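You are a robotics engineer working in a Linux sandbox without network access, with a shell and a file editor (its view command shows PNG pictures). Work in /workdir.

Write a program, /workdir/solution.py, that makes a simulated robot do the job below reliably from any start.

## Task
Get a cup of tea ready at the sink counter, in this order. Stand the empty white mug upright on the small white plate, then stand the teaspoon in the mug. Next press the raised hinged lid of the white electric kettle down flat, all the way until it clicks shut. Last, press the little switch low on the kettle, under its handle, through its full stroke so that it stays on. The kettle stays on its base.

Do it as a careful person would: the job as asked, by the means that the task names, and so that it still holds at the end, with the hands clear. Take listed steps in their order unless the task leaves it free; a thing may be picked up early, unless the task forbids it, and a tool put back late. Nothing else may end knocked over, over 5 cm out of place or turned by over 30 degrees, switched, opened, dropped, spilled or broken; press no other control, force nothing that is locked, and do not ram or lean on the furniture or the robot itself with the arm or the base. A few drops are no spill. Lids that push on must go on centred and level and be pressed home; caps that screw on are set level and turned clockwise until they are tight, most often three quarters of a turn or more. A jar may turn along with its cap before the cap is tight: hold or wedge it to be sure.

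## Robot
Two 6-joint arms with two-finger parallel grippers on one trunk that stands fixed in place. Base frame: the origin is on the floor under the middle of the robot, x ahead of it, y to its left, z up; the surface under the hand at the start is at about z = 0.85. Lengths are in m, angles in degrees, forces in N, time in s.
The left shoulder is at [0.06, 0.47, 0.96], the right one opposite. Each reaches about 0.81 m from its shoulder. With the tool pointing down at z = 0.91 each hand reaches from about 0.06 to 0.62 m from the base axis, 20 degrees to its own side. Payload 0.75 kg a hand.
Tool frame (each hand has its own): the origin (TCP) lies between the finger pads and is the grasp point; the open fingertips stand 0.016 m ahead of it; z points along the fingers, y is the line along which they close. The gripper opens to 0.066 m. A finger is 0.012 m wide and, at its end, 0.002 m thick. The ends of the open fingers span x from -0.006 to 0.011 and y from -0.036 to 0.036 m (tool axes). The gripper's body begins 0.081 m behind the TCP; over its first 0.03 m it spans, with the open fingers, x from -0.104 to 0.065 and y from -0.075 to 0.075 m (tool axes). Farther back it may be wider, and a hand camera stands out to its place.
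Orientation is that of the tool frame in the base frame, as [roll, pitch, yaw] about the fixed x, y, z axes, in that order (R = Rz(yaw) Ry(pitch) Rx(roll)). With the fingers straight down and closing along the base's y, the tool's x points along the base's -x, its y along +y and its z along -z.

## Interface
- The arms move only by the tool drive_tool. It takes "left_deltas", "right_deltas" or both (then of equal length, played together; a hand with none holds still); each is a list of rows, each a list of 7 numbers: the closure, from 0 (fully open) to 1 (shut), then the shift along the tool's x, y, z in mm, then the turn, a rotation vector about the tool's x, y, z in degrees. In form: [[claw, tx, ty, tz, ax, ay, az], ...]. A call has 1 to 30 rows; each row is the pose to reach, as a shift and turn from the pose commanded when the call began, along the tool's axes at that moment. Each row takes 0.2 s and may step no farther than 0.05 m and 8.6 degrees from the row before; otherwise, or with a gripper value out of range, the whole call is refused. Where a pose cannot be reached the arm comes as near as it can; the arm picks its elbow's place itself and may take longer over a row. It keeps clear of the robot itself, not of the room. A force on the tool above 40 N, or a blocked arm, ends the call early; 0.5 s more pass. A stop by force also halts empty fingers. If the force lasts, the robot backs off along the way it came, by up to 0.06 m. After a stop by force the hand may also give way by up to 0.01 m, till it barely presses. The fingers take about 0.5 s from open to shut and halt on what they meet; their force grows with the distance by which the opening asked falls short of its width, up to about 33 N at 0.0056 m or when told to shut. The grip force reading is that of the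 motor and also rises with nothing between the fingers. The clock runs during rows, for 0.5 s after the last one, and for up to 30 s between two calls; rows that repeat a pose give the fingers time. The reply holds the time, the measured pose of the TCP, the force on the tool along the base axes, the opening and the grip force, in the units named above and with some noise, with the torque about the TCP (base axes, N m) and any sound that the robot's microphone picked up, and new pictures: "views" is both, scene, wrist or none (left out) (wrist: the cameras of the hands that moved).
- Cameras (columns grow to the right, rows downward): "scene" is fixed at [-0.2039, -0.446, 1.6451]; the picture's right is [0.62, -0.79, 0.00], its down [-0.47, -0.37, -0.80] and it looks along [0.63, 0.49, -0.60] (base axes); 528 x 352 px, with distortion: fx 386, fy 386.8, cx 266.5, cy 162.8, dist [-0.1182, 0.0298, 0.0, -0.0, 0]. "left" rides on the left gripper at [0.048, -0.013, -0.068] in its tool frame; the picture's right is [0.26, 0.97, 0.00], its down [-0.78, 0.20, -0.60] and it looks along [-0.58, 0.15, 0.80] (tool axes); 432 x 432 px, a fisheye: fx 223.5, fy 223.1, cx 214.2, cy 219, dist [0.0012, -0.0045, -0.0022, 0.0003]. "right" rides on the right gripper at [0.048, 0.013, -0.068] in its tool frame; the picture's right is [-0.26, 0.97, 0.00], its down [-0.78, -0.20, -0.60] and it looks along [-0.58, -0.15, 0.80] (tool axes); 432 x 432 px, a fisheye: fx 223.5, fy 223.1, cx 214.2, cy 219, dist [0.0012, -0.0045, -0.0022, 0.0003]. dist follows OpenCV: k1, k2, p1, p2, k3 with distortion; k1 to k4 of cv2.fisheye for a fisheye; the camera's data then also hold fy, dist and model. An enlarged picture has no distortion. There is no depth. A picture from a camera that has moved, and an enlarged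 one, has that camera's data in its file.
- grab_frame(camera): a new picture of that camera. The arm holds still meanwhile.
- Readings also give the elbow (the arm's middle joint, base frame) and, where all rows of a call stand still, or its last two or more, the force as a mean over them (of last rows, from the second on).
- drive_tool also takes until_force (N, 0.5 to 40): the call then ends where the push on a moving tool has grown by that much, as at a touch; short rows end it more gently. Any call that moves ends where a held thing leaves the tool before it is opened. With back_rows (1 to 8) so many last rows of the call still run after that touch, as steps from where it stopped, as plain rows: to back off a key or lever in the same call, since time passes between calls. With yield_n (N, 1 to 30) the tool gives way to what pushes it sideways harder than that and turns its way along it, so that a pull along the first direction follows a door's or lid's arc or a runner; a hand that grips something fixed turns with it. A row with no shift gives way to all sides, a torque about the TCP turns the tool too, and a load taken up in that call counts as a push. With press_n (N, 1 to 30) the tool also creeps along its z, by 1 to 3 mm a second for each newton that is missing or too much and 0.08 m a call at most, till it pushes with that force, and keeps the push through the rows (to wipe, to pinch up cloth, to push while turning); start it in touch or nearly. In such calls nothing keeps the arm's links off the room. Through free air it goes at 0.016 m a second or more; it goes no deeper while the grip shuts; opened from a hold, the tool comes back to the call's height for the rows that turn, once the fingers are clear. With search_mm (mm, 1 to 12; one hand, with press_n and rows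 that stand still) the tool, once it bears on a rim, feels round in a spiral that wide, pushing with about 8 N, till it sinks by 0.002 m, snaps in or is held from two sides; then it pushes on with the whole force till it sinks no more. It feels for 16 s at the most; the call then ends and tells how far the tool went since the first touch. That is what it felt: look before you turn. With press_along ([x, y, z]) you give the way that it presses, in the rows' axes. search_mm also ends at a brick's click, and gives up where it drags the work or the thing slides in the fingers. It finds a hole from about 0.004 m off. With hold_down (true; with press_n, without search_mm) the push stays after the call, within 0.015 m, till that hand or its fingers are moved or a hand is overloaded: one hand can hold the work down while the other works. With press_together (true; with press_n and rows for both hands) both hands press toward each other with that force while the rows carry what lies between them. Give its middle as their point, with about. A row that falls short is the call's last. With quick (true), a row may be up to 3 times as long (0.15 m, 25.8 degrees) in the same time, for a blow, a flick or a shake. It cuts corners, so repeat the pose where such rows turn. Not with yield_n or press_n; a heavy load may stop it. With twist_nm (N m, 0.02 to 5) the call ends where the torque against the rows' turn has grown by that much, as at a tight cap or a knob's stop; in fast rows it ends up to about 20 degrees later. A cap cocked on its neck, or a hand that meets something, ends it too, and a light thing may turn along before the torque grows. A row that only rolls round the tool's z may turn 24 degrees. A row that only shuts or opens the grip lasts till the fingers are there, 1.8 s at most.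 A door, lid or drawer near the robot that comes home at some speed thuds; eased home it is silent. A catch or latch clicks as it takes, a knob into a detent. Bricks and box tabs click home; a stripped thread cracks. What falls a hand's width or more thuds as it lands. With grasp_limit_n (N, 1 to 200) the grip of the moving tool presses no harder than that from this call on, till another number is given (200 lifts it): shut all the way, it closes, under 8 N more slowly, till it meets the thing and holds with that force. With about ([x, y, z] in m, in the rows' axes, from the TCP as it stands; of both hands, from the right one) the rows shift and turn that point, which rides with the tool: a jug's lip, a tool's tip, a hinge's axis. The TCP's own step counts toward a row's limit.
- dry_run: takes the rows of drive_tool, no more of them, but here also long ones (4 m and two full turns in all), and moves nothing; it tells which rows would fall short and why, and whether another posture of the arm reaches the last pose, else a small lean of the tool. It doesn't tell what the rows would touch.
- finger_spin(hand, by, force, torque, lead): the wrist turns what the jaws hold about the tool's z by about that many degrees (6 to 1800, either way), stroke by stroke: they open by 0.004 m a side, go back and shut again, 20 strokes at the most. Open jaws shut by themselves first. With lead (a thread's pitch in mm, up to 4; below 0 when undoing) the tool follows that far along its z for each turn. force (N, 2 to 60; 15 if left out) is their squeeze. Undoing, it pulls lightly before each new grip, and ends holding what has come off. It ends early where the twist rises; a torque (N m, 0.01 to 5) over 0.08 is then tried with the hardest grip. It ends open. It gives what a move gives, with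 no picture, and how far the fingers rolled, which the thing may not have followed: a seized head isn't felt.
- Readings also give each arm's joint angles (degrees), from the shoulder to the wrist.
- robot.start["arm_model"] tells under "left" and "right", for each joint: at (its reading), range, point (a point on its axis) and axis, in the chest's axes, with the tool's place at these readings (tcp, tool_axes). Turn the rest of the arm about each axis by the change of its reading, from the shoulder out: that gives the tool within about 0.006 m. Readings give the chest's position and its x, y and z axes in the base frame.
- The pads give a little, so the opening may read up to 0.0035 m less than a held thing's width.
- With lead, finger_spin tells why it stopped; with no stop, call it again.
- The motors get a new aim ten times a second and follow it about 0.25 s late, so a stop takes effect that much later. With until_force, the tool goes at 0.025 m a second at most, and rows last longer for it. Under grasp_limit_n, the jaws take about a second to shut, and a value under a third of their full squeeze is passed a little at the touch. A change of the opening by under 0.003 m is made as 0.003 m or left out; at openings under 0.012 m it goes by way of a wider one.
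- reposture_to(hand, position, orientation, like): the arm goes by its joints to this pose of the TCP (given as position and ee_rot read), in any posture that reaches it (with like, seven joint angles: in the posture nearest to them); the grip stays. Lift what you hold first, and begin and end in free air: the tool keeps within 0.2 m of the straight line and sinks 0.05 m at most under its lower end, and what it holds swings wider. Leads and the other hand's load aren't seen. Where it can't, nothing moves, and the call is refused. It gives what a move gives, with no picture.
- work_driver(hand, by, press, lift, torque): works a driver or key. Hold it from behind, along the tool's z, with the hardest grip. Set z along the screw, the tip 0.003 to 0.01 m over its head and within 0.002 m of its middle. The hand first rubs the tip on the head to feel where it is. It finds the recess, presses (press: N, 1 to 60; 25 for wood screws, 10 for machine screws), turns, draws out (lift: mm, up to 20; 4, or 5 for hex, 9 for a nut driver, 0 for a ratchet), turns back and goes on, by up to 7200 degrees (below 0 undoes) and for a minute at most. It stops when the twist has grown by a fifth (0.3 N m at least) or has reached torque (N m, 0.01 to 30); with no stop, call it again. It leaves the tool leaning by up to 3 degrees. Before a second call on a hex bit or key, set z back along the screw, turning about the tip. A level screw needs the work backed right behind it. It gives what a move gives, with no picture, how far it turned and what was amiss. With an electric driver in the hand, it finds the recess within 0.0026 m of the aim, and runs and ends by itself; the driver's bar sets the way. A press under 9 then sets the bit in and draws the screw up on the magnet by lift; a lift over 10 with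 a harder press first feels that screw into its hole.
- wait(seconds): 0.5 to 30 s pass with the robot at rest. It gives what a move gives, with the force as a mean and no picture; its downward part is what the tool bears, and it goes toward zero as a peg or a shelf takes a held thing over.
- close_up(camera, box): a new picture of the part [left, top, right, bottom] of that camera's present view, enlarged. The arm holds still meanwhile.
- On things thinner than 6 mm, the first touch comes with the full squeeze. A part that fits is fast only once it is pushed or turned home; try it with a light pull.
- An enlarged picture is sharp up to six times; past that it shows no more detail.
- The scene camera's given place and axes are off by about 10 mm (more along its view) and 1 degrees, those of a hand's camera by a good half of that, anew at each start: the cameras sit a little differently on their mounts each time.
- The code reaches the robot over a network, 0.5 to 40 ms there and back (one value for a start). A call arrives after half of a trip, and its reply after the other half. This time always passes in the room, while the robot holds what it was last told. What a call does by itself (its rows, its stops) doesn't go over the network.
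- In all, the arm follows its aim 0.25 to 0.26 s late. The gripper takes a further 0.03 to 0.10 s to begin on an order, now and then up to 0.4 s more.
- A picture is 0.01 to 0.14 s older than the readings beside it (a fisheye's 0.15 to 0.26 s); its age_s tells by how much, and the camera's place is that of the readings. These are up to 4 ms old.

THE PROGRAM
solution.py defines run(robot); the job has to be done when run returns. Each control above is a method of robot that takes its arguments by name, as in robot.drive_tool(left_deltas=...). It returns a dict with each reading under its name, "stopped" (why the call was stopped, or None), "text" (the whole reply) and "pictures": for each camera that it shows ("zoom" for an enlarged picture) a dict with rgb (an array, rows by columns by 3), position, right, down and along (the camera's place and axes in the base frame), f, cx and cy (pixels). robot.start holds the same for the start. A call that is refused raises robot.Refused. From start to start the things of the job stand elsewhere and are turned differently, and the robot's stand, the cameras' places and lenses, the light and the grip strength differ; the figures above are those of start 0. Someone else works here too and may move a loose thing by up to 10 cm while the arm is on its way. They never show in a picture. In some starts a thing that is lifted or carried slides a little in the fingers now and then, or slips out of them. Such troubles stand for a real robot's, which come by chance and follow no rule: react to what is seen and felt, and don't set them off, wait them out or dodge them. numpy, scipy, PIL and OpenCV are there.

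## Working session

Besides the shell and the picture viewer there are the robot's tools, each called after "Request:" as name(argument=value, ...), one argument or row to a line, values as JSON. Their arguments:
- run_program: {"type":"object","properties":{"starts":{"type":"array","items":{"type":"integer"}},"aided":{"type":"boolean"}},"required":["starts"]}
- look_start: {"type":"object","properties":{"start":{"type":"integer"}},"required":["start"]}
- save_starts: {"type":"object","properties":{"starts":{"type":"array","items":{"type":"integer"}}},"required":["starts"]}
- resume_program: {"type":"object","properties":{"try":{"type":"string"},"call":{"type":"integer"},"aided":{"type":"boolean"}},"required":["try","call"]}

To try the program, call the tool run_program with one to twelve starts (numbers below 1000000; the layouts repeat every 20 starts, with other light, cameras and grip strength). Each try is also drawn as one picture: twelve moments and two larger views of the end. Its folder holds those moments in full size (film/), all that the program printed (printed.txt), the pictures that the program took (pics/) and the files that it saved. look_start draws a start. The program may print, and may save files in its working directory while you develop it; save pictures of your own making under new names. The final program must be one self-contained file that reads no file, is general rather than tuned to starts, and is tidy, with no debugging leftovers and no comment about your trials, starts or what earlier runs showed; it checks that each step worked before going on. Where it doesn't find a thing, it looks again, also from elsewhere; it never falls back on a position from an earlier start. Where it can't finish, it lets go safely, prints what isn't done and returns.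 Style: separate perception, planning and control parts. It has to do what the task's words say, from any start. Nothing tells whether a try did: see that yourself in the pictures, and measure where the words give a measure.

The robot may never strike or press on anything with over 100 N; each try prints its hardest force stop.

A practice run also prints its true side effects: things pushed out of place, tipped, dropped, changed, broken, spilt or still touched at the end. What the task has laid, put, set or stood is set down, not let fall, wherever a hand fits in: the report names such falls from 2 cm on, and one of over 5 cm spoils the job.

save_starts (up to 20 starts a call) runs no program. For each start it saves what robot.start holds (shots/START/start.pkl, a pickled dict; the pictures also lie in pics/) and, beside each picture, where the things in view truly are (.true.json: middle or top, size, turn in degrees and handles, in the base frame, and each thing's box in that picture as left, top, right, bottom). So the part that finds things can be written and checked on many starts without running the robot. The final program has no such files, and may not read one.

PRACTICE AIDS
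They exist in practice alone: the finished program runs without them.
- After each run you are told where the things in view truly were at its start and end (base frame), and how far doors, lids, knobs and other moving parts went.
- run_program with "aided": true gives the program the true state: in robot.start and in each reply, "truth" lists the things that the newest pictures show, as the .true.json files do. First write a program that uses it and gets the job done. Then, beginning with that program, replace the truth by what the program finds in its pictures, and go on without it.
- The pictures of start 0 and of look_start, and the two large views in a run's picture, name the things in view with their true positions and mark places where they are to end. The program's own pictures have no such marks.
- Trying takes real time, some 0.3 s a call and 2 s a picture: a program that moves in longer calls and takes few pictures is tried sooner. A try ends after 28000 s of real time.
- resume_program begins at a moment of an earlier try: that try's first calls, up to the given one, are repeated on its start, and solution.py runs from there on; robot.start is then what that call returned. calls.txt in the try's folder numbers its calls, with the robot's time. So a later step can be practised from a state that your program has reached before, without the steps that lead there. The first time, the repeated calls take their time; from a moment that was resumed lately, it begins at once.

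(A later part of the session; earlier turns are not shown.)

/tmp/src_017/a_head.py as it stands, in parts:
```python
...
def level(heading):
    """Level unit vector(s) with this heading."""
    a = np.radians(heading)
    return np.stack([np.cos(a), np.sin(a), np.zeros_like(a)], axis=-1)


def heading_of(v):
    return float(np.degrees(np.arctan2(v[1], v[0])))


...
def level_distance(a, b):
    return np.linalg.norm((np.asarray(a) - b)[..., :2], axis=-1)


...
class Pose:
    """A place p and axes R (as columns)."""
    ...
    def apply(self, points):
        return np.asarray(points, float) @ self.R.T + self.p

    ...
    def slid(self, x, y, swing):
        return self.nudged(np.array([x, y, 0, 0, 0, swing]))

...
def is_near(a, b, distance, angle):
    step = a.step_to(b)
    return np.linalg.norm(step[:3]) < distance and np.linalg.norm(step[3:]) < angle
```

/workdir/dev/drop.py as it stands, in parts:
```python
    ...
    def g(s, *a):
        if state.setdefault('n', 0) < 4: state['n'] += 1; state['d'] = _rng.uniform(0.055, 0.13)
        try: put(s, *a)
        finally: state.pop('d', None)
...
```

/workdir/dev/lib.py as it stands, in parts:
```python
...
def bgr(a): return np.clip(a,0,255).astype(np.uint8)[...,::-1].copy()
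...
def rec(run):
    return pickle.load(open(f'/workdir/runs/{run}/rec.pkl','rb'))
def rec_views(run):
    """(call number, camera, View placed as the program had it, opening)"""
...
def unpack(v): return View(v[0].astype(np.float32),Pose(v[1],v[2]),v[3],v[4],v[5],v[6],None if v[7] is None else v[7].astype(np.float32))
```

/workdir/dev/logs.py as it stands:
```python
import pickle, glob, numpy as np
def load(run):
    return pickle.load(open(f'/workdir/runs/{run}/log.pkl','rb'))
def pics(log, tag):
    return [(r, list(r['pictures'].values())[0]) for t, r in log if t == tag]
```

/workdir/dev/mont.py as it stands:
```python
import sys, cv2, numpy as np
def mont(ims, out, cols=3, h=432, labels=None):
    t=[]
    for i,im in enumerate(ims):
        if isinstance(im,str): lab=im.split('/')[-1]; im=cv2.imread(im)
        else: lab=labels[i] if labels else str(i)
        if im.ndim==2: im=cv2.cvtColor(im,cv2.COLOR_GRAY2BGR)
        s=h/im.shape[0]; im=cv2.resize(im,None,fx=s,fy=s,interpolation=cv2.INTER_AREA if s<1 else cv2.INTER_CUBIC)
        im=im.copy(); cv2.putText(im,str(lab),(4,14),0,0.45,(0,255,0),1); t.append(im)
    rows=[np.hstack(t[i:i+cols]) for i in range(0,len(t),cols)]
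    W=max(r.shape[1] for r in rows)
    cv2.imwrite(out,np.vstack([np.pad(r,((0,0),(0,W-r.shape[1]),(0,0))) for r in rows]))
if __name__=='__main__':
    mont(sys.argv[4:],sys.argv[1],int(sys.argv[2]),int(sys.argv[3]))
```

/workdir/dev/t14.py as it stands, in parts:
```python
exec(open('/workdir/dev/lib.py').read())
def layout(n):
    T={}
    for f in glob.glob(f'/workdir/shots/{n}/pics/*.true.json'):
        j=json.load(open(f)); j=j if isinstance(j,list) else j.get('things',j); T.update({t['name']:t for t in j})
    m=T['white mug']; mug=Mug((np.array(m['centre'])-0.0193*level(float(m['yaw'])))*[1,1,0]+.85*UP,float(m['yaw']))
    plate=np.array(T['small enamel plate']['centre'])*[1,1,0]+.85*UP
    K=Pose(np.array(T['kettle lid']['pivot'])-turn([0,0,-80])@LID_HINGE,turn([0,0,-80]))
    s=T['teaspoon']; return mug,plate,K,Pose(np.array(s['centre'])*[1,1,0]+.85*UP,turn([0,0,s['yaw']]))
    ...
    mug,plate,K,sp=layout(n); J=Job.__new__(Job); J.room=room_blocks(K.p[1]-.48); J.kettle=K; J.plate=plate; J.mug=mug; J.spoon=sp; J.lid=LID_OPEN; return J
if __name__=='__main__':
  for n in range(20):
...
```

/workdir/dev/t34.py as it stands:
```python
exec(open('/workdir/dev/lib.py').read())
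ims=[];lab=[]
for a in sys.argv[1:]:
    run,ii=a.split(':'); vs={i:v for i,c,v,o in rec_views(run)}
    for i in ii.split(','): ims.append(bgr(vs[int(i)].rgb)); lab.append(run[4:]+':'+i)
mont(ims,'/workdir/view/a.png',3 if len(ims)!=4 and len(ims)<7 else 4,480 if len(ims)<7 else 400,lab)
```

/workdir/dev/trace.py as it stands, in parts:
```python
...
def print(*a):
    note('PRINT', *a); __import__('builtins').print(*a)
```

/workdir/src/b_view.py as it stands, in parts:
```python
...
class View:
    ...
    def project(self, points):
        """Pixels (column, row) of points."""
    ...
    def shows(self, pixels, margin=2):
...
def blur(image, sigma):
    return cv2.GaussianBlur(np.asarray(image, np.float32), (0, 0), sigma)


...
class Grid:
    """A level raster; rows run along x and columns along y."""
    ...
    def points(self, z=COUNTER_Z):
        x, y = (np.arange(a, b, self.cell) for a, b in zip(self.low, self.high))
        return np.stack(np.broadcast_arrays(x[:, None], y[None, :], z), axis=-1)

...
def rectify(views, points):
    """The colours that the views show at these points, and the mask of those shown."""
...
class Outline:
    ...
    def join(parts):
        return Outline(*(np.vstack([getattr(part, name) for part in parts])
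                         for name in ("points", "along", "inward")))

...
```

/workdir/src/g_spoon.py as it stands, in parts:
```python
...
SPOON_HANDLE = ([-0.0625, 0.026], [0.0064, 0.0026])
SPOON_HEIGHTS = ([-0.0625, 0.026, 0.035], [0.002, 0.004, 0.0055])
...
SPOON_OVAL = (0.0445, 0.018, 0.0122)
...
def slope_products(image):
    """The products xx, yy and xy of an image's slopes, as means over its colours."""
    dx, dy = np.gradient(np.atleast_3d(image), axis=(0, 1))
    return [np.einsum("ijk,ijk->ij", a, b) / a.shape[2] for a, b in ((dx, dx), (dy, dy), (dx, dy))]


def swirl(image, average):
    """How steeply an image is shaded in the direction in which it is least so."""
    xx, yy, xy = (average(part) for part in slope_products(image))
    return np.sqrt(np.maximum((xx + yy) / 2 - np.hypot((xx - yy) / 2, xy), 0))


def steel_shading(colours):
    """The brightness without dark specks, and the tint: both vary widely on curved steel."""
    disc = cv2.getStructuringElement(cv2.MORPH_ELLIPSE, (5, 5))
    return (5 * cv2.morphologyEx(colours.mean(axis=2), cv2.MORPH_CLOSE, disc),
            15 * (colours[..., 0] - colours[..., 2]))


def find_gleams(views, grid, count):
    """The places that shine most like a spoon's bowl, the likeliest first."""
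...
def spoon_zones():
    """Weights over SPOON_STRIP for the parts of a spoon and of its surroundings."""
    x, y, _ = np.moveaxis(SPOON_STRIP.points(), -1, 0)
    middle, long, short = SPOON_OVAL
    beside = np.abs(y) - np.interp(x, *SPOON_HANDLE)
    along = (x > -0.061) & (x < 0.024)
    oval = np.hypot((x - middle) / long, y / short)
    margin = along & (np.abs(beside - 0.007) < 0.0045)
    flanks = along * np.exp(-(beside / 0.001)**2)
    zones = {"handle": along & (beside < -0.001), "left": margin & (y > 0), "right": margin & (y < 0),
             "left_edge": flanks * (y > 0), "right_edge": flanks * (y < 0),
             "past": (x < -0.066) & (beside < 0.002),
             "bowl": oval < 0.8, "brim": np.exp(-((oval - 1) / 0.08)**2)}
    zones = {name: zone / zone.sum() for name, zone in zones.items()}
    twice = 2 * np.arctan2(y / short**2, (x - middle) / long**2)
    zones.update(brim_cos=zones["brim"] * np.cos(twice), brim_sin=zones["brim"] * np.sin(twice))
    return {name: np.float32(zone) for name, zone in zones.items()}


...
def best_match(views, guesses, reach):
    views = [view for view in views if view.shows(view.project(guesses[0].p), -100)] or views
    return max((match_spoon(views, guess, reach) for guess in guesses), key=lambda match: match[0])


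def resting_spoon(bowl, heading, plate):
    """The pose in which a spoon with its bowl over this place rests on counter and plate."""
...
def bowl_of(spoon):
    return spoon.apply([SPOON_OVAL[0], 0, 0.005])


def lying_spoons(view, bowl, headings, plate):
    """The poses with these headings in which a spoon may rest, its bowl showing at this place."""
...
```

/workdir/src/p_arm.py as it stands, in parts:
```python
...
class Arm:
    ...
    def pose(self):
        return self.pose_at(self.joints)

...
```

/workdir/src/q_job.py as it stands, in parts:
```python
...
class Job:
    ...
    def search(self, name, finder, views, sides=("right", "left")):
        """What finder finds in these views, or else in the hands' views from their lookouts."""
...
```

```bash
cd /workdir && sed -n '/^\[179\] pick/,/^\[193\]/p' runs/018_start928/notes.txt | cut -c1-150 | head -24; sed -n '/^\[160\] pick/,/^\[172\]/p' runs/018_start902/notes.txt | cut -c1-150 | head -24;  sed -n '/^\[437\] pick/,/PRINT/p' runs/018_start902/notes.txt | cut -c1-150 | head; grep -n 'sight' runs/018_start928/notes.txt | sed -n '13,22p' | cut -c1-120
```

```text
[179] pick right at 103 skew 40 pitch 16 [67.0, 13.0, 113.0, -19.0, 48.0, 76.0] aside None
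[187]   sight r 108 [0, 2, 1, 0, 0, 0] tip [257, -129, 912] open 66.0
[187]     match 1.70 [-6, 1, 0, 0, 0, 4]
[187] refind_spoon P[285.6, -151.1, 850.0]h-33z[0.0, 0.0, 1.0]
[193]   sight r None [0, 0, 0, 0, 0, 0] tip [252, -129, 885] open 33.9
[160] pick right at 103 skew 0 pitch 0 [6.0, 24.0, 95.0, 0.0, 61.0, -89.0] aside None
[165]   sight r 306 [3, -8, -5, 1, 0, 0] tip [501, -438, 908] open 65.9
[165]     match 1.58 [0, 1, 0, 0, 0, 0]
[165] refind_spoon P[494.1, -389.3, 850.0]h95z[0.0, 0.0, 1.0]
[172]   sight r 174 [1, 0, 0, 0, 0, 0] tip [498, -430, 885] open 33.8
[437] pick right at 103 skew -40 pitch 24 [22.0, 3.0, 131.0, 34.0, 45.0, -99.0] aside None
[445]   sight r 132 [10, -5, 4, 1, -2, 0] tip [332, -285, 921] open 65.9
[445]     match 0.99 [-1, -4, 0, 0, 0, 2]
[445] refind_spoon None
[445]     match 1.14 [0, 0, 0, 0, 0, 0]
[445]     match 0.82 [1, 0, 0, 0, 0, -1]
[445]     match 0.95 [0, 0, 0, 0, 0, -2]
[445]     match 1.26 [0, -1, 0, 0, 0, -1]
[445]     match 0.70 [1, 0, 0, 0, 0, -1]
[445]     match 1.16 [0, -1, 0, 0, 0, 1]
80:[115]   sight r 182 [0, 0, 0, 0, 0, 0] tip [441, -216, 885] open 33.9
83:[119]   sight r 115 [0, 0, 0, 0, 0, 0] tip [441, -215, 859] open 33.9
85:[132]   sight r 242 [-2, -2, -1, 0, 0, 0] tip [357, -126, 973] open 11.7
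108:[151]   sight r 163 [1, 1, 1, 0, -1, 0] tip [256, -132, 914] open 65.7
111:[160]   sight r 53 [0, 0, 0, 0, 0, 0] tip [256, -134, 884] open 33.9
114:[163]   sight r None [0, 0, 0, 0, 0, 0] tip [256, -135, 860] open 33.9
132:[187]   sight r 108 [0, 2, 1, 0, 0, 0] tip [257, -129, 912] open 66.0
135:[193]   sight r None [0, 0, 0, 0, 0, 0] tip [252, -129, 885] open 33.9
153:[210]   sight r 110 [0, 0, 0, 0, 0, 0] tip [259, -129, 910] open 66.0
156:[216]   sight r None [0, 0, 0, 0, 0, 0] tip [251, -129, 886] open 33.9
```

```bash
cd /workdir && sed -n '/^\[172\]/p' runs/018_start902/notes.txt | cut -c1-150;sed -n '/^\[193\]/p' runs/018_start928/notes.txt | cut -c1-150; rm -f view/a.png && python dev/t34.py 018_start928:187,193,102,178 018_start902:165,172,445,391 018_start916:105,408,140,258
```

```text
[172]   sight r 174 [1, 0, 0, 0, 0, 0] tip [498, -430, 885] open 33.8
[172]     match 1.40 [0, 1, 0, 0, 0, 0]
[172] refind_spoon None
[172] PRINT Beginning this step again, because the spoon is not where it was.
[172] > let_go
[193]   sight r None [0, 0, 0, 0, 0, 0] tip [252, -129, 885] open 33.9
[193]     match 0.81 [5, -3, 0, 0, 0, -1]
[193] refind_spoon None
[193] PRINT Beginning this step again, because the spoon is not where it was.
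[193] > let_go
```

View /workdir/view/a.png

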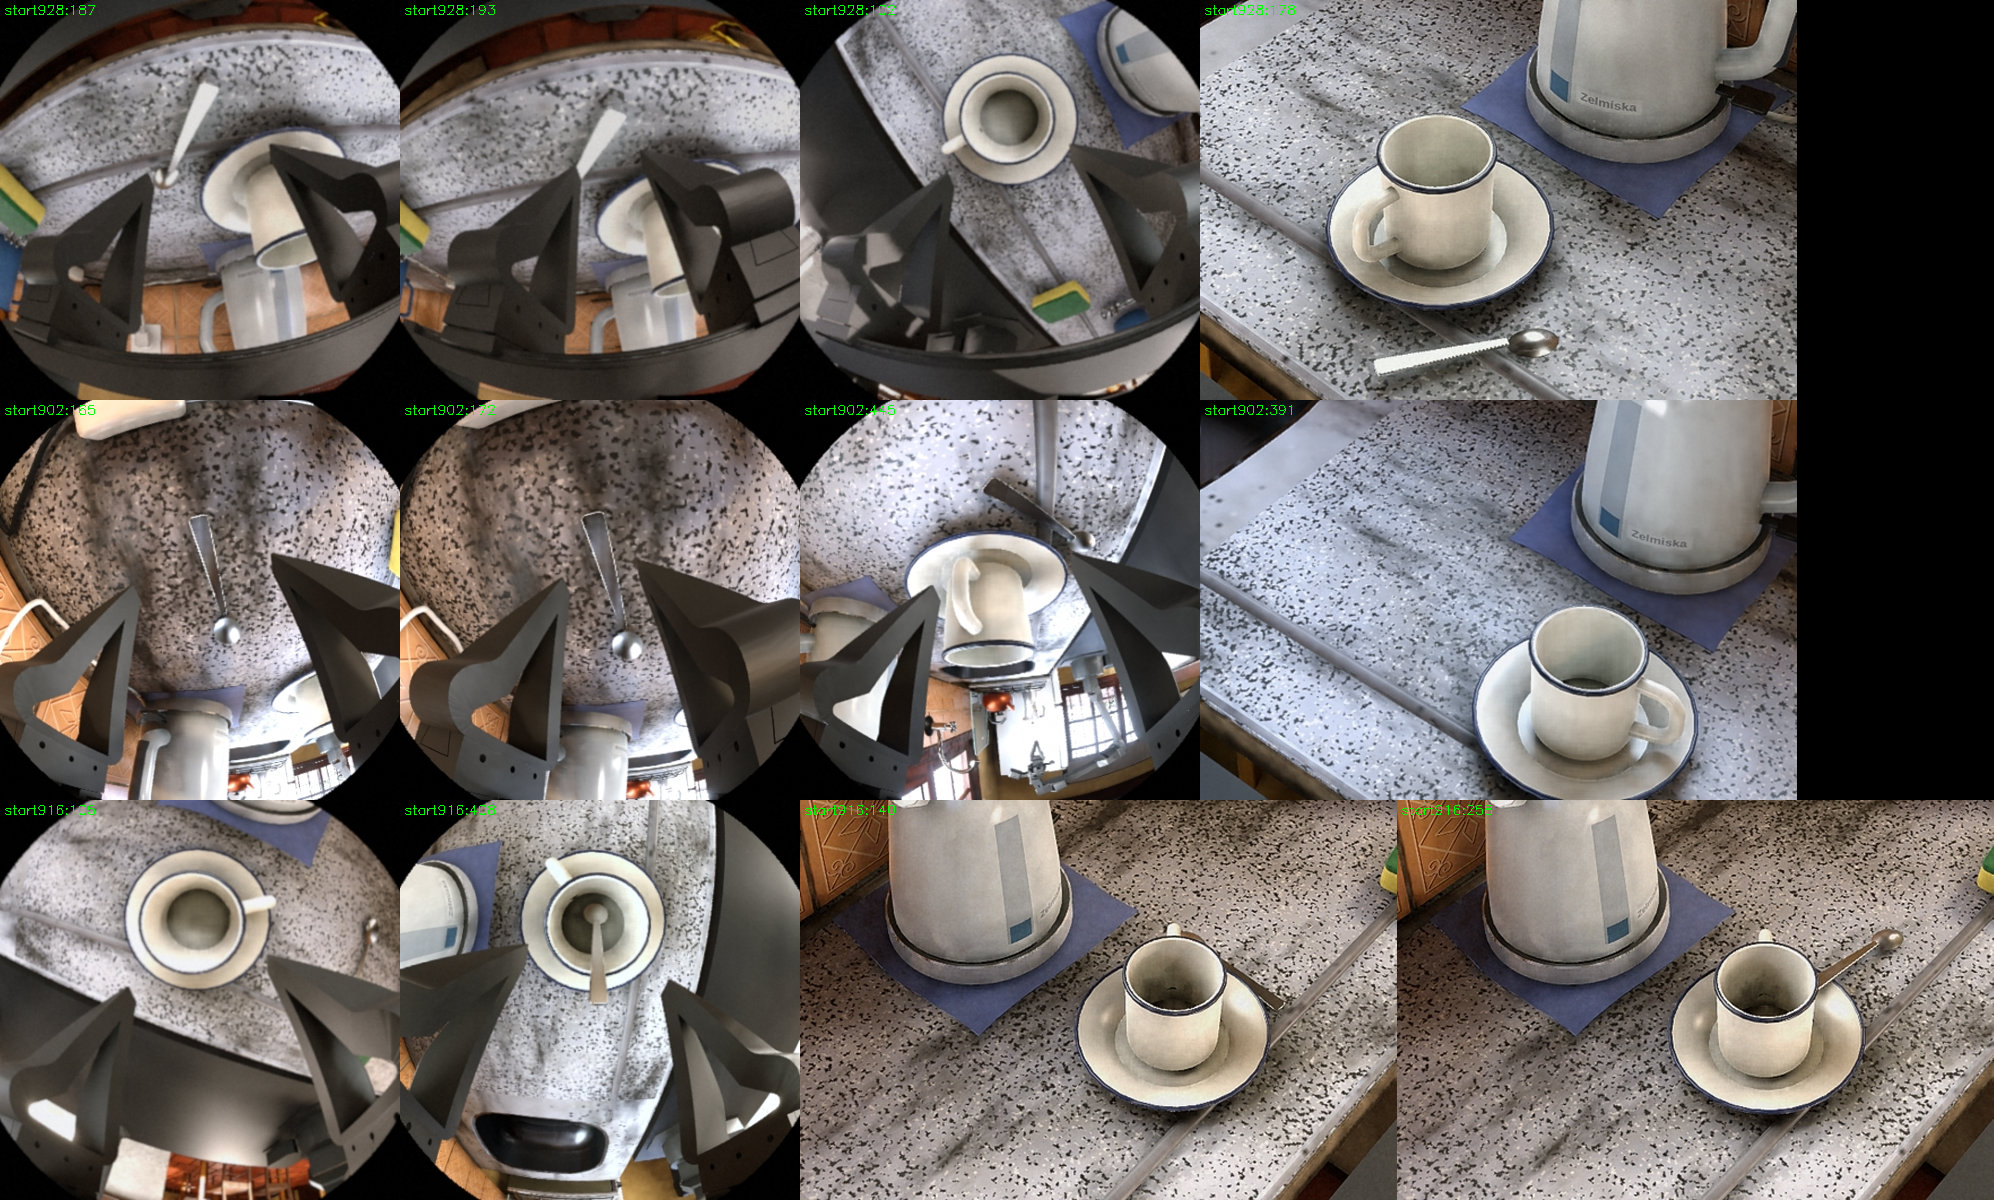

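```bash
cd /workdir && cat > dev/t62.py <<'E'
# data set of lying spoons: (run, call, kind, views, true pose, plate, old tiles)
exec(open('/workdir/dev/t14.py').read().split("if __name__")[0])
import re,os
def pack(v): return (v.rgb.astype(np.uint8),v.pose.p,v.pose.R,v.focal,v.centre,v.model,v.dist,None if v.hidden is None else v.hidden.astype(np.uint8))
os.makedirs('/workdir/dev/sp',exist_ok=True)
for f in sorted(glob.glob('/workdir/runs/0[1-9]*/notes.txt')):
    run=f.split('/')[-2]
    if os.path.exists(f'/workdir/dev/sp/{run}.pkl') or run<'010': continue
    n=int(run.split('start')[1]); mug,plate,K,true=layout(n%20); R=rec_views(run); vs={i:(c,v) for i,c,v,o in R}; s,log,keeps=rec(run)
    zooms=[i for i,(nm,kw,r) in enumerate(log,1) if nm=='close_up']
    trip=[i for i in zooms if i+1 in zooms and i+2 in zooms and log[i-1][1]['box']!=log[i][1]['box']]
    def tiles_before(c):
        i=max(t for t in trip if t+2<=c and (t-1 not in trip)); return [vs[k][1] for k in (i,i+1,i+2)]
    old=[vs[k][1] for k in (trip[0],trip[0]+1,trip[0]+2)]; out=[(trip[0],'first',old,true,plate)]; valid=True
    for l in open(f):
        c=int(l[1:].split(']')[0])
        m=re.search(r'rim plate (\[.*?\])',l)
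        if m: plate=np.array(eval(m.group(1)))/1000
        m=re.search(r'TRUTH teaspoon (\[.*?\]) (\S+) (\S+)',l)
        if m:
            ce=np.array(eval(m.group(1))); yaw=float(m.group(2)); true=resting_spoon(ce+0.0445*level(yaw),yaw,plate); valid=ce[2]<0.89
            if valid and level_distance(true.p,out[-1][3].p)>0.004: out.append((c,'moved',tiles_before(c),true,plate)); seen=0
        if '] press' in l and float(l.split()[2])<20: valid=False
        if valid and re.search(r'\] +sight',l) and c in vs:
            v=vs[c][1]; d=np.linalg.norm(v.pose.p-true.p)
            if v.shows(v.project(true.p)) and d<0.36 and v.pose.p[2]>0.955 and sum(o[1] in('near','far') and o[3] is true for o in out)<5: out.append((c,'near' if d<0.19 else 'far',[v],true,plate))
    pickle.dump(([pack(v) for v in old],[(c,k,[pack(v) for v in V],(P.p,P.R),pl) for c,k,V,P,pl in out]),open(f'/workdir/dev/sp/{run}.pkl','wb')); print(run,' '.join(o[1][0] for o in out))
E
cat >> dev/lib.py <<'E'
def spoon_cases(pat='*'):
    for f in sorted(glob.glob(f'/workdir/dev/sp/{pat}.pkl')):
        old,L=pickle.load(open(f,'rb')); old=[unpack(v) for v in old]
        for c,k,V,P,pl in L: yield f.split('/')[-1][:-4],c,k,[unpack(v) for v in V],Pose(*P),pl,old
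E
python dev/t62.py 2>&1 | tail -40 | tr '\n' ';'
cat > dev/t63.py <<'E'
exec(open('/workdir/dev/lib.py').read())
G=Grid((0.19,-0.54),(0.66,0.25),0.00125); rows=[]
for run,c,k,V,P,pl,old in spoon_cases(sys.argv[1]):
    t,best=best_match(V,[P.slid(0,0,s) for s in range(-6,7)],0.0075); false=[]; rank=None
    if k!='near':
      for n,place in enumerate(find_gleams(V,G,10)):
        if level_distance(place,bowl_of(P))<0.02:
            rank=n if rank is None else rank; continue
        _,rough=best_match(V,lying_spoons(V[0],place,range(0,360,4),pl),0.015)
        s,Q=best_match(V,lying_spoons(V[0],bowl_of(rough),heading_of(rough.R[:,0])+np.arange(-3,4),pl),0.0025)
        if not is_near(Q,best,.015,10): false.append((s,Q))
    s,Q=max(false,key=lambda m:m[0],default=(0,P))
    print(run[1:].replace('_start','/'),c,k,'%.2f'%t,rank,'| %.2f'%s,(1000*Q.p[:2]).round().astype(int) if s>1.3 else '',flush=True)
E
(time python dev/t63.py '01[0-2]*' > /tmp/a1.txt) 2>&1 | grep real & python dev/t63.py '01[3-9]*' > /tmp/a2.txt; wait; cat /tmp/a1.txt /tmp/a2.txt > /tmp/a.txt; for k in first moved far; do echo == $k; grep $k /tmp/a.txt | sed "s/ $k//" | tr '\n' ';' ; echo; done; grep near /tmp/a.txt | awk '{print $4}' | sort -n | tr '\n' ' '
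```

```text
010_start1 f f f n n;010_start10 f n n;010_start15 f n n;010_start19 f n n;010_start3 f n n;010_start4 f n n;010_start7 f n n;010_start8 f n n;011_start1 f f f n n n;011_start10 f f f f;011_start15 f n n;011_start19 f n n;012_start10 f n n;012_start11 f f n n;012_start12 f f n n;012_start19 f n n;012_start2 f f n n;012_start9 f n n n n n;013_start20 f f f n n;013_start26 f f f n n;013_start33 f n n;013_start34 f f f n n;013_start36 f n n;013_start37 f f f f n n;013_start38 f n n;013_start9 f n n;017_start34 f f f n n;017_start908 f f n n;017_start916 f n n;017_start928 f f f n n n;017_start938 f n n;017_start950 f f f f;018_start902 f f n n n n n n m n n m n n m n n m n n n m n n n n;018_start916 f f n n m n n m n n n m n n m f f n n m n n m n n;018_start928 f f f n n n m n n n m n n n n n n n n n;real	5m7.877s
== first
10/1 20 1.84 7 | 1.56 [ 621 -466];10/10 20 2.31 0 | 1.42 [ 583 -139];10/15 20 2.16 1 | 1.62 [ 641 -209];10/19 20 2.44 0 | 1.53 [ 434 -532];10/3 20 2.48 0 | 1.65 [ 650 -130];10/4 20 2.26 0 | 1.57 [ 646 -212];10/7 20 2.31 0 | 1.38 [ 474 -312];10/8 20 2.39 0 | 1.48 [ 641 -212];11/1 20 1.84 7 | 1.55 [ 621 -466];11/10 20 2.28 0 | 1.46 [ 582 -144];11/15 20 2.16 1 | 1.67 [ 641 -209];11/19 20 2.45 0 | 1.49 [ 434 -532];12/10 20 2.29 0 | 1.46 [ 582 -144];12/11 20 2.15 2 | 1.54 [ 640 -205];12/12 20 1.75 2 | 1.50 [ 642 -250];12/19 20 2.45 0 | 1.50 [ 434 -532];12/2 20 1.83 0 | 1.41 [ 298 -336];12/9 20 2.26 3 | 1.52 [ 564 -136];13/20 20 1.88 0 | 1.71 [ 614 -462];13/26 20 2.34 2 | 1.47 [ 638 -205];13/33 20 2.02 4 | 1.70 [ 636 -149];13/34 20 1.86 1 | 1.35 [547 -79];13/36 20 1.77 4 | 1.50 [557 -88];13/37 20 1.80 2 | 1.49 [ 640 -199];13/38 20 1.97 2 | 1.68 [ 648 -212];13/9 20 2.23 3 | 1.51 [ 561 -137];17/34 20 1.83 1 | 1.35 [565 -85];17/908 20 2.19 3 | 1.46 [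 670 -113];17/916 20 1.94 0 | 1.58 [ 606 -428];17/928 20 1.77 0 | 1.38 [ 678 -147];17/938 20 2.56 0 | 1.50 [ 567 -140];17/950 20 2.24 2 | 1.63 [ 640 -213];18/902 22 1.95 0 | 1.57 [ 428 -534];18/916 22 1.95 1 | 1.69 [ 606 -428];18/928 22 1.72 0 | 1.45 [ 679 -146];
== moved
18/902 257 2.13 None | 1.51 [ 429 -535];18/902 302 1.97 0 | 1.52 [ 429 -535];18/902 344 2.26 0 | 1.47 [ 649 -291];18/902 392 1.97 None | 1.52 [ 429 -535];18/902 437 2.12 0 | 1.51 [ 429 -535];18/916 141 1.39 7 | 1.50 [ 607 -428];18/916 186 1.80 0 | 1.48 [ 607 -427];18/916 229 1.85 1 | 1.50 [ 607 -428];18/916 259 1.66 7 | 1.52 [ 606 -428];18/916 308 1.85 1 | 1.46 [ 446 -445];18/916 351 1.67 3 | 1.61 [ 607 -428];18/928 143 1.78 9 | 1.44 [ 591 -135];18/928 179 1.98 5 | 1.44 [ 591 -135];
== far
10/1 51 1.71 0 | 1.27 ;10/1 56 1.20 4 | 1.36 [ 396 -134];11/1 51 1.70 0 | 1.24 ;11/1 57 1.06 3 | 1.11 ;11/10 161 2.41 0 | 1.46 [ 639 -220];11/10 178 2.33 0 | 1.56 [ 638 -207];11/10 199 2.48 1 | 1.82 [ 636 -206];12/11 56 1.71 1 | 1.28 ;12/12 65 1.65 2 | 1.00 ;12/2 140 1.59 None | 1.29 ;13/20 58 1.91 0 | 1.31 [ 207 -336];13/20 67 1.73 0 | 1.31 [ 300 -292];13/26 60 1.43 0 | 1.29 ;13/26 67 1.45 0 | 1.12 ;13/34 52 1.77 1 | 1.41 [ 204 -281];13/34 58 1.70 1 | 1.45 [ 205 -283];13/37 118 1.66 2 | 1.16 ;13/37 122 1.96 0 | 1.27 ;13/37 128 1.97 0 | 1.27 ;17/34 53 1.66 2 | 1.48 [ 261 -341];17/34 60 1.71 1 | 1.48 [ 204 -284];17/908 57 0.59 None | 1.20 ;17/928 84 1.61 0 | 1.47 [ 547 -151];17/928 88 1.57 0 | 1.40 [ 295 -285];17/950 132 1.29 0 | 1.39 [ 251 -394];17/950 139 1.55 0 | 1.40 [ 254 -393];17/950 171 1.33 2 | 1.45 [ 452 -483];18/902 160 1.51 0 | 1.00 ;18/916 105 1.50 0 | 1.01 ;18/916 263 1.28 2 | 1.40 [ 644 -140];18/916 266 1.68 2 | 1.38 [ 198 -175];18/928 66 0.68 None | 1.13 ;18/928 70 0.86 None | 1.24 ;
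0.99 0.99 1.08 1.13 1.40 1.41 1.42 1.44 1.45 1.45 1.47 1.47 1.48 1.50 1.50 1.52 1.53 1.54 1.54 1.54 1.55 1.56 1.57 1.57 1.58 1.60 1.60 1.61 1.61 1.61 1.62 1.62 1.62 1.64 1.64 1.64 1.65 1.65 1.66 1.66 1.67 1.68 1.68 1.68 1.70 1.70 1.73 1.74 1.74 1.74 1.75 1.75 1.75 1.75 1.75 1.77 1.78 1.78 1.78 1.79 1.80 1.80 1.80 1.80 1.82 1.83 1.84 1.84 1.84 1.84 1.85 1.85 1.86 1.88 1.88 1.88 1.89 1.89 1.91 1.92 1.93 1.95 1.96 1.98 1.99 2.00 2.01 2.02 2.03 2.03 2.03 2.04 2.04 2.05 2.06 2.07 2.07 2.08 2.09 2.10 2.12 2.12 2.12 2.13 2.14 2.15 2.16 2.17 2.19 2.20 2.21 2.22 2.29 2.31 
```

```bash
cd /workdir && cat > dev/t64.py <<'E'
# strips of true and false matches
exec(open('/workdir/dev/lib.py').read())
G=Grid((0.19,-0.56),(0.66,0.40),0.00125); out=[]
BIG=Grid((-0.096,-0.0325),(0.096,0.033),0.00125)
def strip(V,P):
    V=[v for v in V if v.shows(v.project(P.p),-100)] or V
    pts=BIG.points(); pts[...,2]=np.interp(pts[...,0],*SPOON_HEIGHTS); c,s=rectify(V,P.apply(pts)); return c.astype(np.float16),s
for run,c,k,V,P,pl,old in spoon_cases(sys.argv[1]):
    t,best=best_match(V,[P.slid(0,0,s) for s in range(-6,7)],0.0075); out.append((run,c,k,1,t,best.p,best.R,pl,*strip(V,best)))
    if k!='near' or c%3==0:
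      for n,place in enumerate(find_gleams(V,G,14)):
        if level_distance(place,bowl_of(P))<0.02: continue
        _,rough=best_match(V,lying_spoons(V[0],place,range(0,360,4),pl),0.015)
        s,Q=best_match(V,lying_spoons(V[0],bowl_of(rough),heading_of(rough.R[:,0])+np.arange(-3,4),pl),0.0025)
        if not is_near(Q,best,.015,10): out.append((run,c,k,0,s,Q.p,Q.R,pl,*strip(V,Q)))
pickle.dump(out,open(sys.argv[2],'wb'))
E
(OMP_NUM_THREADS=1 python dev/t64.py '01[0-2]*' dev/strips1.pkl &  OMP_NUM_THREADS=1 python dev/t64.py '01[3-9]*' dev/strips2.pkl; wait)
cat > dev/t65.py <<'E'
exec(open('/workdir/dev/lib.py').read())
D=sum((pickle.load(open(f,'rb')) for f in sorted(glob.glob('/workdir/dev/strips*.pkl'))),[])
T=sorted([d for d in D if d[3] and d[2]!='near'],key=lambda d:d[4]); F=sorted([d for d in D if not d[3]],key=lambda d:-d[4]); seen=[]; FF=[]
for d in F:
    if not any(e[0][4:]==d[0][4:] and np.linalg.norm(e[5]-d[5])<.02 for e in FF): FF.append(d)
    if len(FF)==44: break
sel=T[2:14]+[d for d in T if d[2]!='far'][:32]+FF
ims=[]
for d in sel:
    im=cv2.resize(bgr(d[8].astype(np.float32)*d[9][...,None]),None,fx=1.6,fy=1.6,interpolation=cv2.INTER_CUBIC); cv2.putText(im,'%.2f%s'%(d[4],d[2][:2]),(1,11),0,.42,(0,255,0) if d[3] else (0,0,255),1); ims.append(im)
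cv2.imwrite('/workdir/view/a.png',np.vstack([np.hstack(ims[i:i+22]) for i in range(0,88,22)])); print(len(T),len(F))
E
rm -f view/a.png; python dev/t65.py
```

```text
Still running in the background as job /tmp/bash_jobs.1000/bd7450b1b653 (pid 6945).
```

```bash
cd /workdir; ps aux | grep t64 | head; ls -la dev/strips*; free -m; cat /tmp/bash_jobs.1000/bd7450b1b653/stderr
```

```text
agent     7106  0.0  0.0   4320  2684 ?        S    02:24   0:00 grep t64
-rw-r--r-- 1 agent agent 27039511 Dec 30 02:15 dev/strips1.pkl
               total        used        free      shared  buff/cache   available
Mem:            3984         518        3249          13         446        3465
Swap:              0           0           0
```

```bash
cat /tmp/bash_jobs.1000/bd7450b1b653/std*
```

```text
81 1246
```

View /workdir/view/a.png

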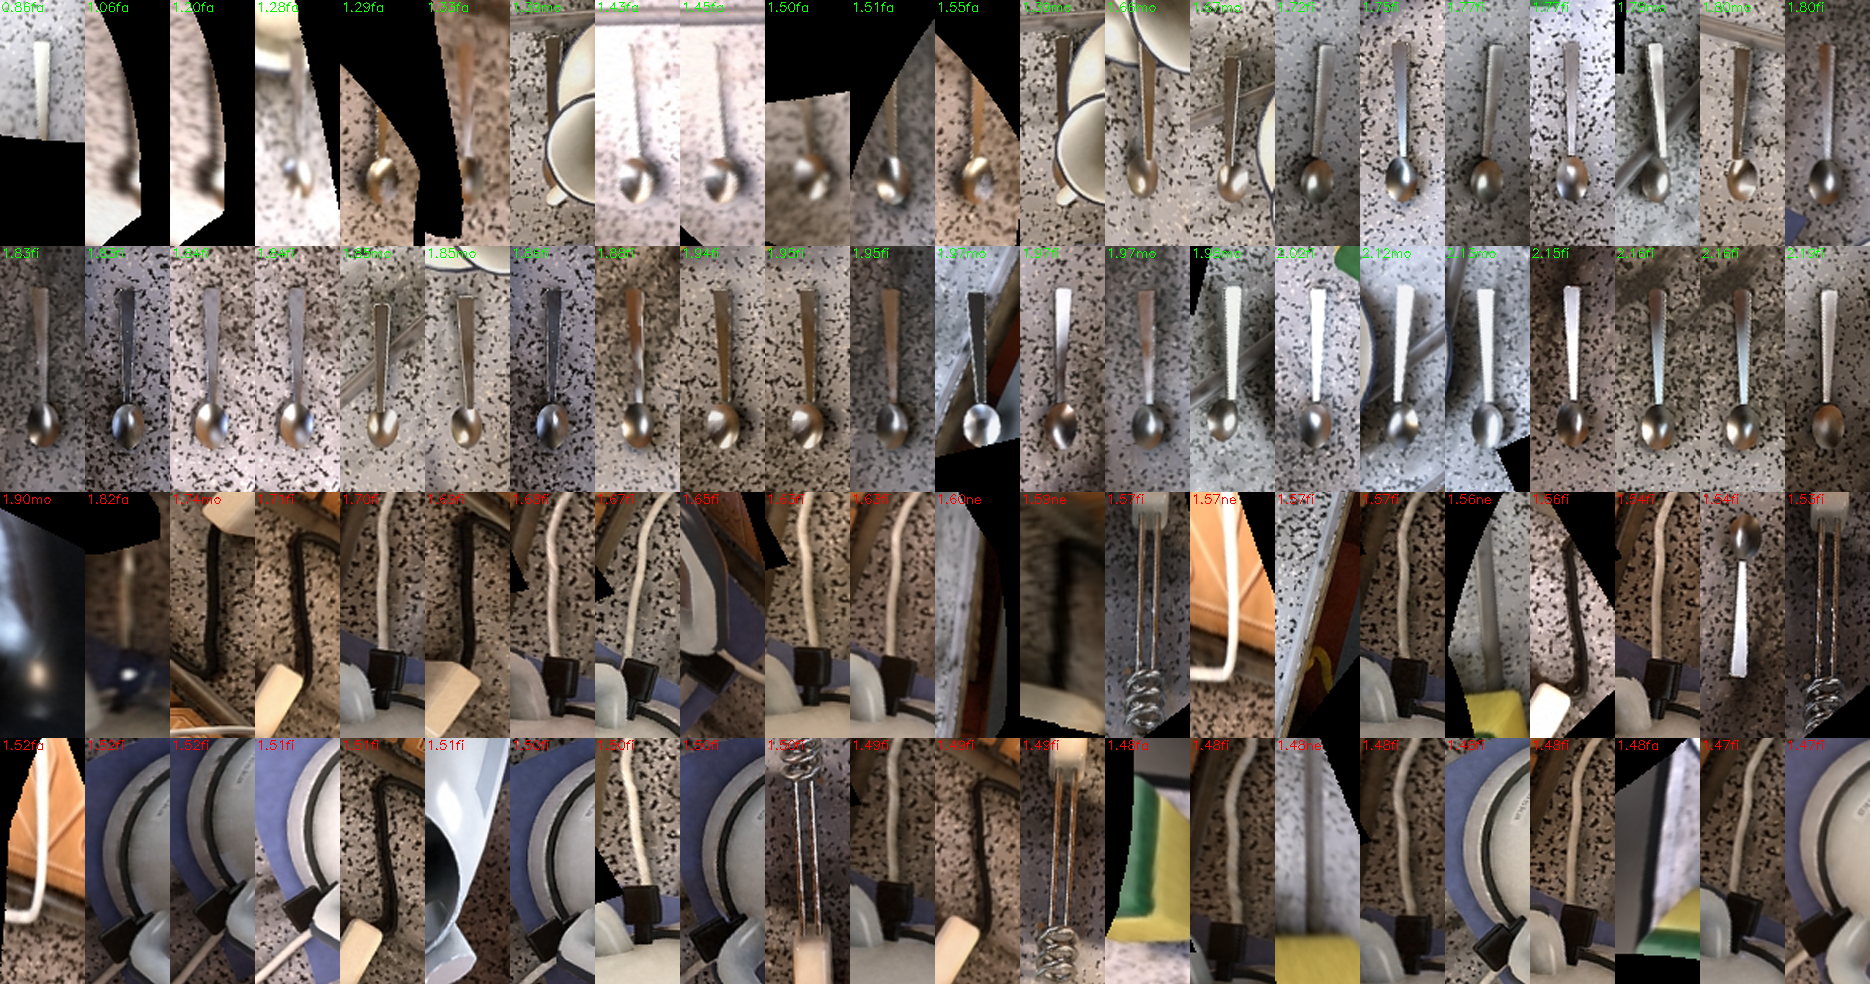

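```bash
cd /workdir && cat > dev/t66.py <<'E'
exec(open('/workdir/dev/lib.py').read())
from scipy.optimize import minimize
D=sum((pickle.load(open(f,'rb')) for f in sorted(glob.glob('/workdir/dev/strips*.pkl'))),[])
BIG=Grid((-0.096,-0.0325),(0.096,0.033),0.00125)
x,y,_=np.moveaxis(BIG.points(),-1,0); middle,long,short=SPOON_OVAL
beside=np.abs(y)-np.interp(x,*SPOON_HANDLE); along=(x>-0.061)&(x<0.024); oval=np.hypot((x-middle)/long,y/short)
margin=along&(np.abs(beside-0.007)<0.0045); flanks=along*np.exp(-(beside/0.001)**2)
body=((beside<0)&(x>-.0625)&(x<.03))|(oval<1); dist=ndimage.distance_transform_edt(~body)*.00125
Z={"handle":along&(beside<-0.001),"left":margin&(y>0),"right":margin&(y<0),"left_edge":flanks*(y>0),"right_edge":flanks*(y<0),"past":(x<-0.066)&(x>-.086)&(beside<0.002),"bowl":oval<0.8,"brim":np.exp(-((oval-1)/0.08)**2),
 'halo':(dist>.004)&(dist<.012),'bhalo':(dist>.004)&(dist<.012)&(x>.025),'end':np.exp(-((x+.0625)/.0015)**2)*(beside<-.001)}
for i in range(4):
    a=np.arctan2(y/short,(x-middle)/long); Z['q%d'%i]=Z['brim']*(np.floor(a/(np.pi/2))%4==i)
Z={k:v/v.sum() for k,v in Z.items()}; tw=2*np.arctan2(y/short**2,(x-middle)/long**2)
def feats(d):
    c=blur(np.log(d[8].astype(np.float32)+15),.6); shown=cv2.erode(d[9].astype(np.uint8),np.ones((5,5)))
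    m=lambda im,z: float((shown*im*Z[z]).sum())
    xx,yy,xy=slope_products(c); L,S=(p/(xx+yy+.025**2) for p in (yy-xx,2*xy))
    i,l,r=(m(np.minimum(np.sqrt(xx),.06),z)+.003 for z in('handle','left','right'))
    rad=S*np.sin(tw)-L*np.cos(tw); sh=steel_shading(c)
    co=blur(c,2.5); tint=np.stack([co[...,0]-co[...,2],co[...,1]-(co[...,0]+co[...,2])/2],-1); ok=shown>0
    if ok.sum()<10: ok[:]=True
    dt=np.linalg.norm(tint-np.median(tint[ok],axis=0),axis=-1); g=blur(sh[0]/5,1.5); dg=g-np.median(g[ok])
    X,Y,XY=(blur(p,2.5) for p in (xx,yy,xy)); coh=np.hypot(X-Y,2*XY)/(X+Y+.02**2)
    return dict(edge=min(m(L,'left_edge'),m(L,'right_edge')),past=max(m(L,'past'),0),smooth=max(1-i/min(l,r),0),brim=m(rad,'brim'),
      sw1=min(swirl(blur(sh[0],1.),lambda p:m(p,'bowl')),.4),sw2=min(swirl(blur(sh[1],1.),lambda p:m(p,'bowl')),.4),
      tint=m(np.minimum(dt,.15),'halo')/.15,btint=m(np.minimum(dt,.15),'bhalo')/.15,dark=m(np.clip(-dg-.2,0,.5),'halo')/.5,bdark=m(np.clip(-dg-.2,0,.5),'bhalo')/.5,dev=m(np.minimum(abs(dg),.5),'halo')/.5,
      coh=m(coh,'halo'),bcoh=m(coh,'bhalo'),Lm=(m(L,'left')+m(L,'right'))/2,end=-m(L,'end'),qmin=min(m(rad,'q%d'%i) for i in range(4)),
      hs=m(np.minimum(np.sqrt(xx),.06),'handle')/.06,bs=m(np.minimum(np.sqrt(xx+yy),.15),'bowl')/.15,vis=m(1.,'halo'))
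Fs=[feats(d) for d in D]; names=list(Fs[0]); X=np.array([[f[k] for k in names] for f in Fs]); Y=np.array([d[3] for d in D]); kind=np.array([d[2] for d in D]); old=np.array([d[4] for d in D])
good=(Y==1)&(X[:,-1]>.7)&(old>1.41); use=good|(Y==0)
def report(s,label):
    out=label+': '
    for k in ('first','moved','far','near'): out+='%s %s | '%(k,np.sort(s[good&(kind==k)])[:4].round(2))
    print(out,'false',np.sort(s[Y==0])[::-1][[0,1,2,4,8,20]].round(2),'median true %.2f'%np.median(s[good]))
def fit(keys,lam=.02):
    A=X[use][:,[names.index(k) for k in keys]]; t=2*Y[use]-1
    f=lambda w: np.logaddexp(0,-t*(A@w[1:]+w[0])).sum()+lam*(w[1:]**2).sum()
    w=minimize(f,np.zeros(len(keys)+1),method='L-BFGS-B'); return w.fun,w.x
if __name__=='__main__':
  report(old,'old')
  for k in names: print(k,np.percentile(X[good,names.index(k)],[2,10,50,90,98]).round(2),np.percentile(X[(Y==0)&(old>1.3),names.index(k)],[2,10,50,90,98]).round(2))
  keys=[]
  for it in range(9):
    c,k=min((fit(keys+[k])[0],k) for k in names[:-1] if k not in keys); keys.append(k); w=fit(keys)[1]; sc=np.abs(w[1:]).max()
    print('%.1f'%c,dict(zip(keys,(w[1:]/sc).round(2).tolist())),'thr %.2f'%(-w[0]/sc))
    if it in(4,6,8): report(X[:,[names.index(k) for k in keys]]@w[1:]/sc,'')
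E
python dev/t66.py
```

```text
old: first [1.72 1.75 1.77 1.77] | moved [1.66 1.67 1.78 1.8 ] | far [1.43 1.45 1.57 1.59] | near [1.42 1.44 1.45 1.45] |  false [1.9  1.87 1.87 1.84 1.71 1.63] median true 1.84
edge [0.33 0.41 0.62 0.85 0.92] [0.25 0.41 0.6  0.77 0.82]
past [0.   0.   0.   0.1  0.15] [0.   0.   0.02 0.34 0.48]
smooth [0.   0.16 0.41 0.67 0.76] [0.   0.   0.   0.46 0.6 ]
brim [0.07 0.28 0.45 0.56 0.66] [-0.03  0.03  0.16  0.37  0.51]
sw1 [0.16 0.2  0.29 0.4  0.4 ] [0.1  0.16 0.28 0.4  0.4 ]
sw2 [0.13 0.2  0.37 0.4  0.4 ] [0.16 0.23 0.38 0.4  0.4 ]
tint [0.13 0.16 0.28 0.43 0.53] [0.23 0.3  0.44 0.64 0.79]
btint [0.09 0.12 0.28 0.54 0.65] [0.19 0.29 0.53 0.78 0.93]
dark [0.   0.01 0.05 0.15 0.26] [0.03 0.06 0.11 0.28 0.42]
bdark [0.   0.   0.02 0.26 0.39] [0.   0.   0.22 0.43 0.58]
dev [0.15 0.19 0.29 0.42 0.63] [0.26 0.31 0.44 0.67 0.87]
coh [0.23 0.25 0.31 0.4  0.54] [0.34 0.38 0.47 0.71 0.76]
bcoh [0.19 0.23 0.29 0.42 0.52] [0.29 0.35 0.5  0.69 0.75]
Lm [0.   0.02 0.08 0.16 0.27] [0.01 0.06 0.23 0.4  0.5 ]
end [-0.27 -0.14  0.28  0.65  0.73] [-0.77 -0.69 -0.3   0.03  0.43]
qmin [-0.31 -0.08  0.21  0.41  0.49] [-0.39 -0.29 -0.09  0.13  0.3 ]
hs [0.08 0.16 0.3  0.45 0.5 ] [0.1  0.17 0.46 0.67 0.8 ]
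bs [0.47 0.58 0.7  0.8  0.82] [0.34 0.4  0.59 0.8  0.86]
vis [0.76 0.84 1.   1.   1.  ] [0.71 0.85 1.   1.   1.  ]
354.3 {'end': 1.0} thr 0.37
262.6 {'end': 1.0, 'smooth': 0.98} thr 0.61
187.0 {'end': 0.65, 'smooth': 0.75, 'brim': 1.0} thr 0.75
98.9 {'end': 0.44, 'smooth': 0.58, 'brim': 1.0, 'edge': 0.67} thr 0.91
70.3 {'end': 0.27, 'smooth': 0.38, 'brim': 1.0, 'edge': 0.51, 'bcoh': -0.74} thr 0.45
: first [0.44 0.44 0.51 0.55] | moved [0.34 0.5  0.61 0.65] | far [0.28 0.29 0.35 0.36] | near [0.29 0.33 0.37 0.39] |  false [0.54 0.52 0.51 0.47 0.43 0.38] median true 0.75
59.0 {'end': 0.28, 'smooth': 0.42, 'brim': 1.0, 'edge': 0.6, 'bcoh': -0.64, 'sw2': 0.58} thr 0.72
48.8 {'end': 0.27, 'smooth': 0.37, 'brim': 1.0, 'edge': 0.64, 'bcoh': -0.61, 'sw2': 0.69, 'tint': -0.44} thr 0.63
: first [0.69 0.7  0.79 0.81] | moved [0.64 0.74 0.76 0.85] | far [0.49 0.55 0.59 0.61] | near [0.47 0.58 0.63 0.64] |  false [0.71 0.63 0.62 0.6  0.55 0.51] median true 0.98
44.7 {'end': 0.26, 'smooth': 0.44, 'brim': 1.0, 'edge': 0.65, 'bcoh': -0.65, 'sw2': 0.64, 'tint': -0.45, 'sw1': 0.46} thr 0.73
42.6 {'end': 0.26, 'smooth': 0.4, 'brim': 1.0, 'edge': 0.69, 'bcoh': -0.53, 'sw2': 0.58, 'tint': -0.4, 'sw1': 0.4, 'Lm': -0.31} thr 0.73
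: first [0.84 0.85 0.94 0.96] | moved [0.76 0.88 0.9  0.97] | far [0.61 0.69 0.72 0.72] | near [0.59 0.68 0.78 0.78] |  false [0.73 0.71 0.7  0.69 0.66 0.62] median true 1.09
```

```bash
cd /workdir && cat > dev/t67.py <<'E'
exec(open('/workdir/dev/t66.py').read().split("if __name__")[0])
def sc(**w): return sum(v*X[:,names.index(k)] for k,v in w.items())
base=dict(edge=1,end=.4,smooth=.6,brim=1.5,sw1=.8,sw2=.8)
for extra in (dict(),dict(bcoh=-1),dict(coh=-1),dict(coh=-1.5),dict(coh=-1,tint=-.6),dict(bcoh=-1,Lm=-.5),dict(bcoh=-1,Lm=-.5,tint=-.6),dict(coh=-1,btint=-.5),dict(coh=-1,tint=-.6,past=-.5)):
    report(sc(**base,**extra),str(extra))
s=sc(**base,coh=-1,tint=-.6)
T=[i for i in np.argsort(s) if good[i]][:22]; F=[]
for i in np.argsort(-s):
    if not Y[i] and not any(D[e][0][4:]==D[i][0][4:] and np.linalg.norm(D[e][5]-D[i][5])<.02 for e in F): F.append(i)
    if len(F)==22: break
ims=[]
for i in T+F:
    d=D[i]; im=cv2.resize(bgr(d[8].astype(np.float32)*d[9][...,None]),None,fx=1.5,fy=1.5,interpolation=cv2.INTER_CUBIC); cv2.putText(im,'%.2f%s'%(s[i],d[2][:2]),(1,11),0,.42,(0,255,0) if d[3] else (0,0,255),1); ims.append(im)
cv2.imwrite('/workdir/view/a.png',np.vstack([np.hstack(ims[i:i+22]) for i in range(0,44,22)]))
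E
rm -f view/a.png; python dev/t67.py
```

```text
{}: first [1.76 1.77 1.85 1.92] | moved [1.49 1.73 1.99 2.  ] | far [1.6  1.64 1.64 1.67] | near [1.48 1.49 1.54 1.57] |  false [1.95 1.94 1.92 1.88 1.8  1.6 ] median true 2.11
{'bcoh': -1}: first [1.45 1.46 1.54 1.61] | moved [1.24 1.46 1.68 1.7 ] | far [1.12 1.14 1.18 1.25] | near [1.14 1.27 1.28 1.29] |  false [1.41 1.38 1.33 1.3  1.23 1.16] median true 1.81
{'coh': -1}: first [1.52 1.52 1.58 1.61] | moved [1.1  1.45 1.61 1.66] | far [1.18 1.25 1.25 1.26] | near [1.11 1.16 1.17 1.21] |  false [1.48 1.39 1.36 1.31 1.27 1.16] median true 1.77
{'coh': -1.5}: first [1.4  1.4  1.44 1.46] | moved [0.9  1.31 1.39 1.42] | far [0.95 1.01 1.01 1.04] | near [0.93 0.94 0.98 1.  ] |  false [1.3  1.18 1.16 1.07 1.03 0.96] median true 1.63
{'coh': -1, 'tint': -0.6}: first [1.33 1.33 1.45 1.46] | moved [0.99 1.29 1.31 1.44] | far [0.94 1.06 1.06 1.12] | near [0.9  0.98 1.03 1.08] |  false [1.15 1.14 1.12 1.1  1.06 0.96] median true 1.61
{'bcoh': -1, 'Lm': -0.5}: first [1.42 1.42 1.51 1.57] | moved [1.19 1.46 1.58 1.62] | far [1.04 1.1  1.13 1.15] | near [1.12 1.12 1.21 1.24] |  false [1.35 1.29 1.2  1.16 1.1  1.05] median true 1.76
{'bcoh': -1, 'Lm': -0.5, 'tint': -0.6}: first [1.23 1.23 1.38 1.41] | moved [1.08 1.26 1.32 1.39] | far [0.8  0.97 0.98 0.99] | near [0.79 0.94 1.09 1.11] |  false [1.04 1.01 1.   0.97 0.92 0.85] median true 1.59
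{'coh': -1, 'btint': -0.5}: first [1.27 1.27 1.42 1.48] | moved [1.02 1.36 1.42 1.48] | far [0.95 1.04 1.11 1.16] | near [0.89 1.04 1.07 1.12] |  false [1.13 1.1  1.1  1.08 1.04 0.98] median true 1.63
{'coh': -1, 'tint': -0.6, 'past': -0.5}: first [1.33 1.33 1.43 1.45] | moved [0.99 1.27 1.31 1.44] | far [0.94 1.06 1.06 1.12] | near [0.87 0.98 0.98 1.03] |  false [1.15 1.14 1.12 1.1  1.06 0.94] median true 1.60
```

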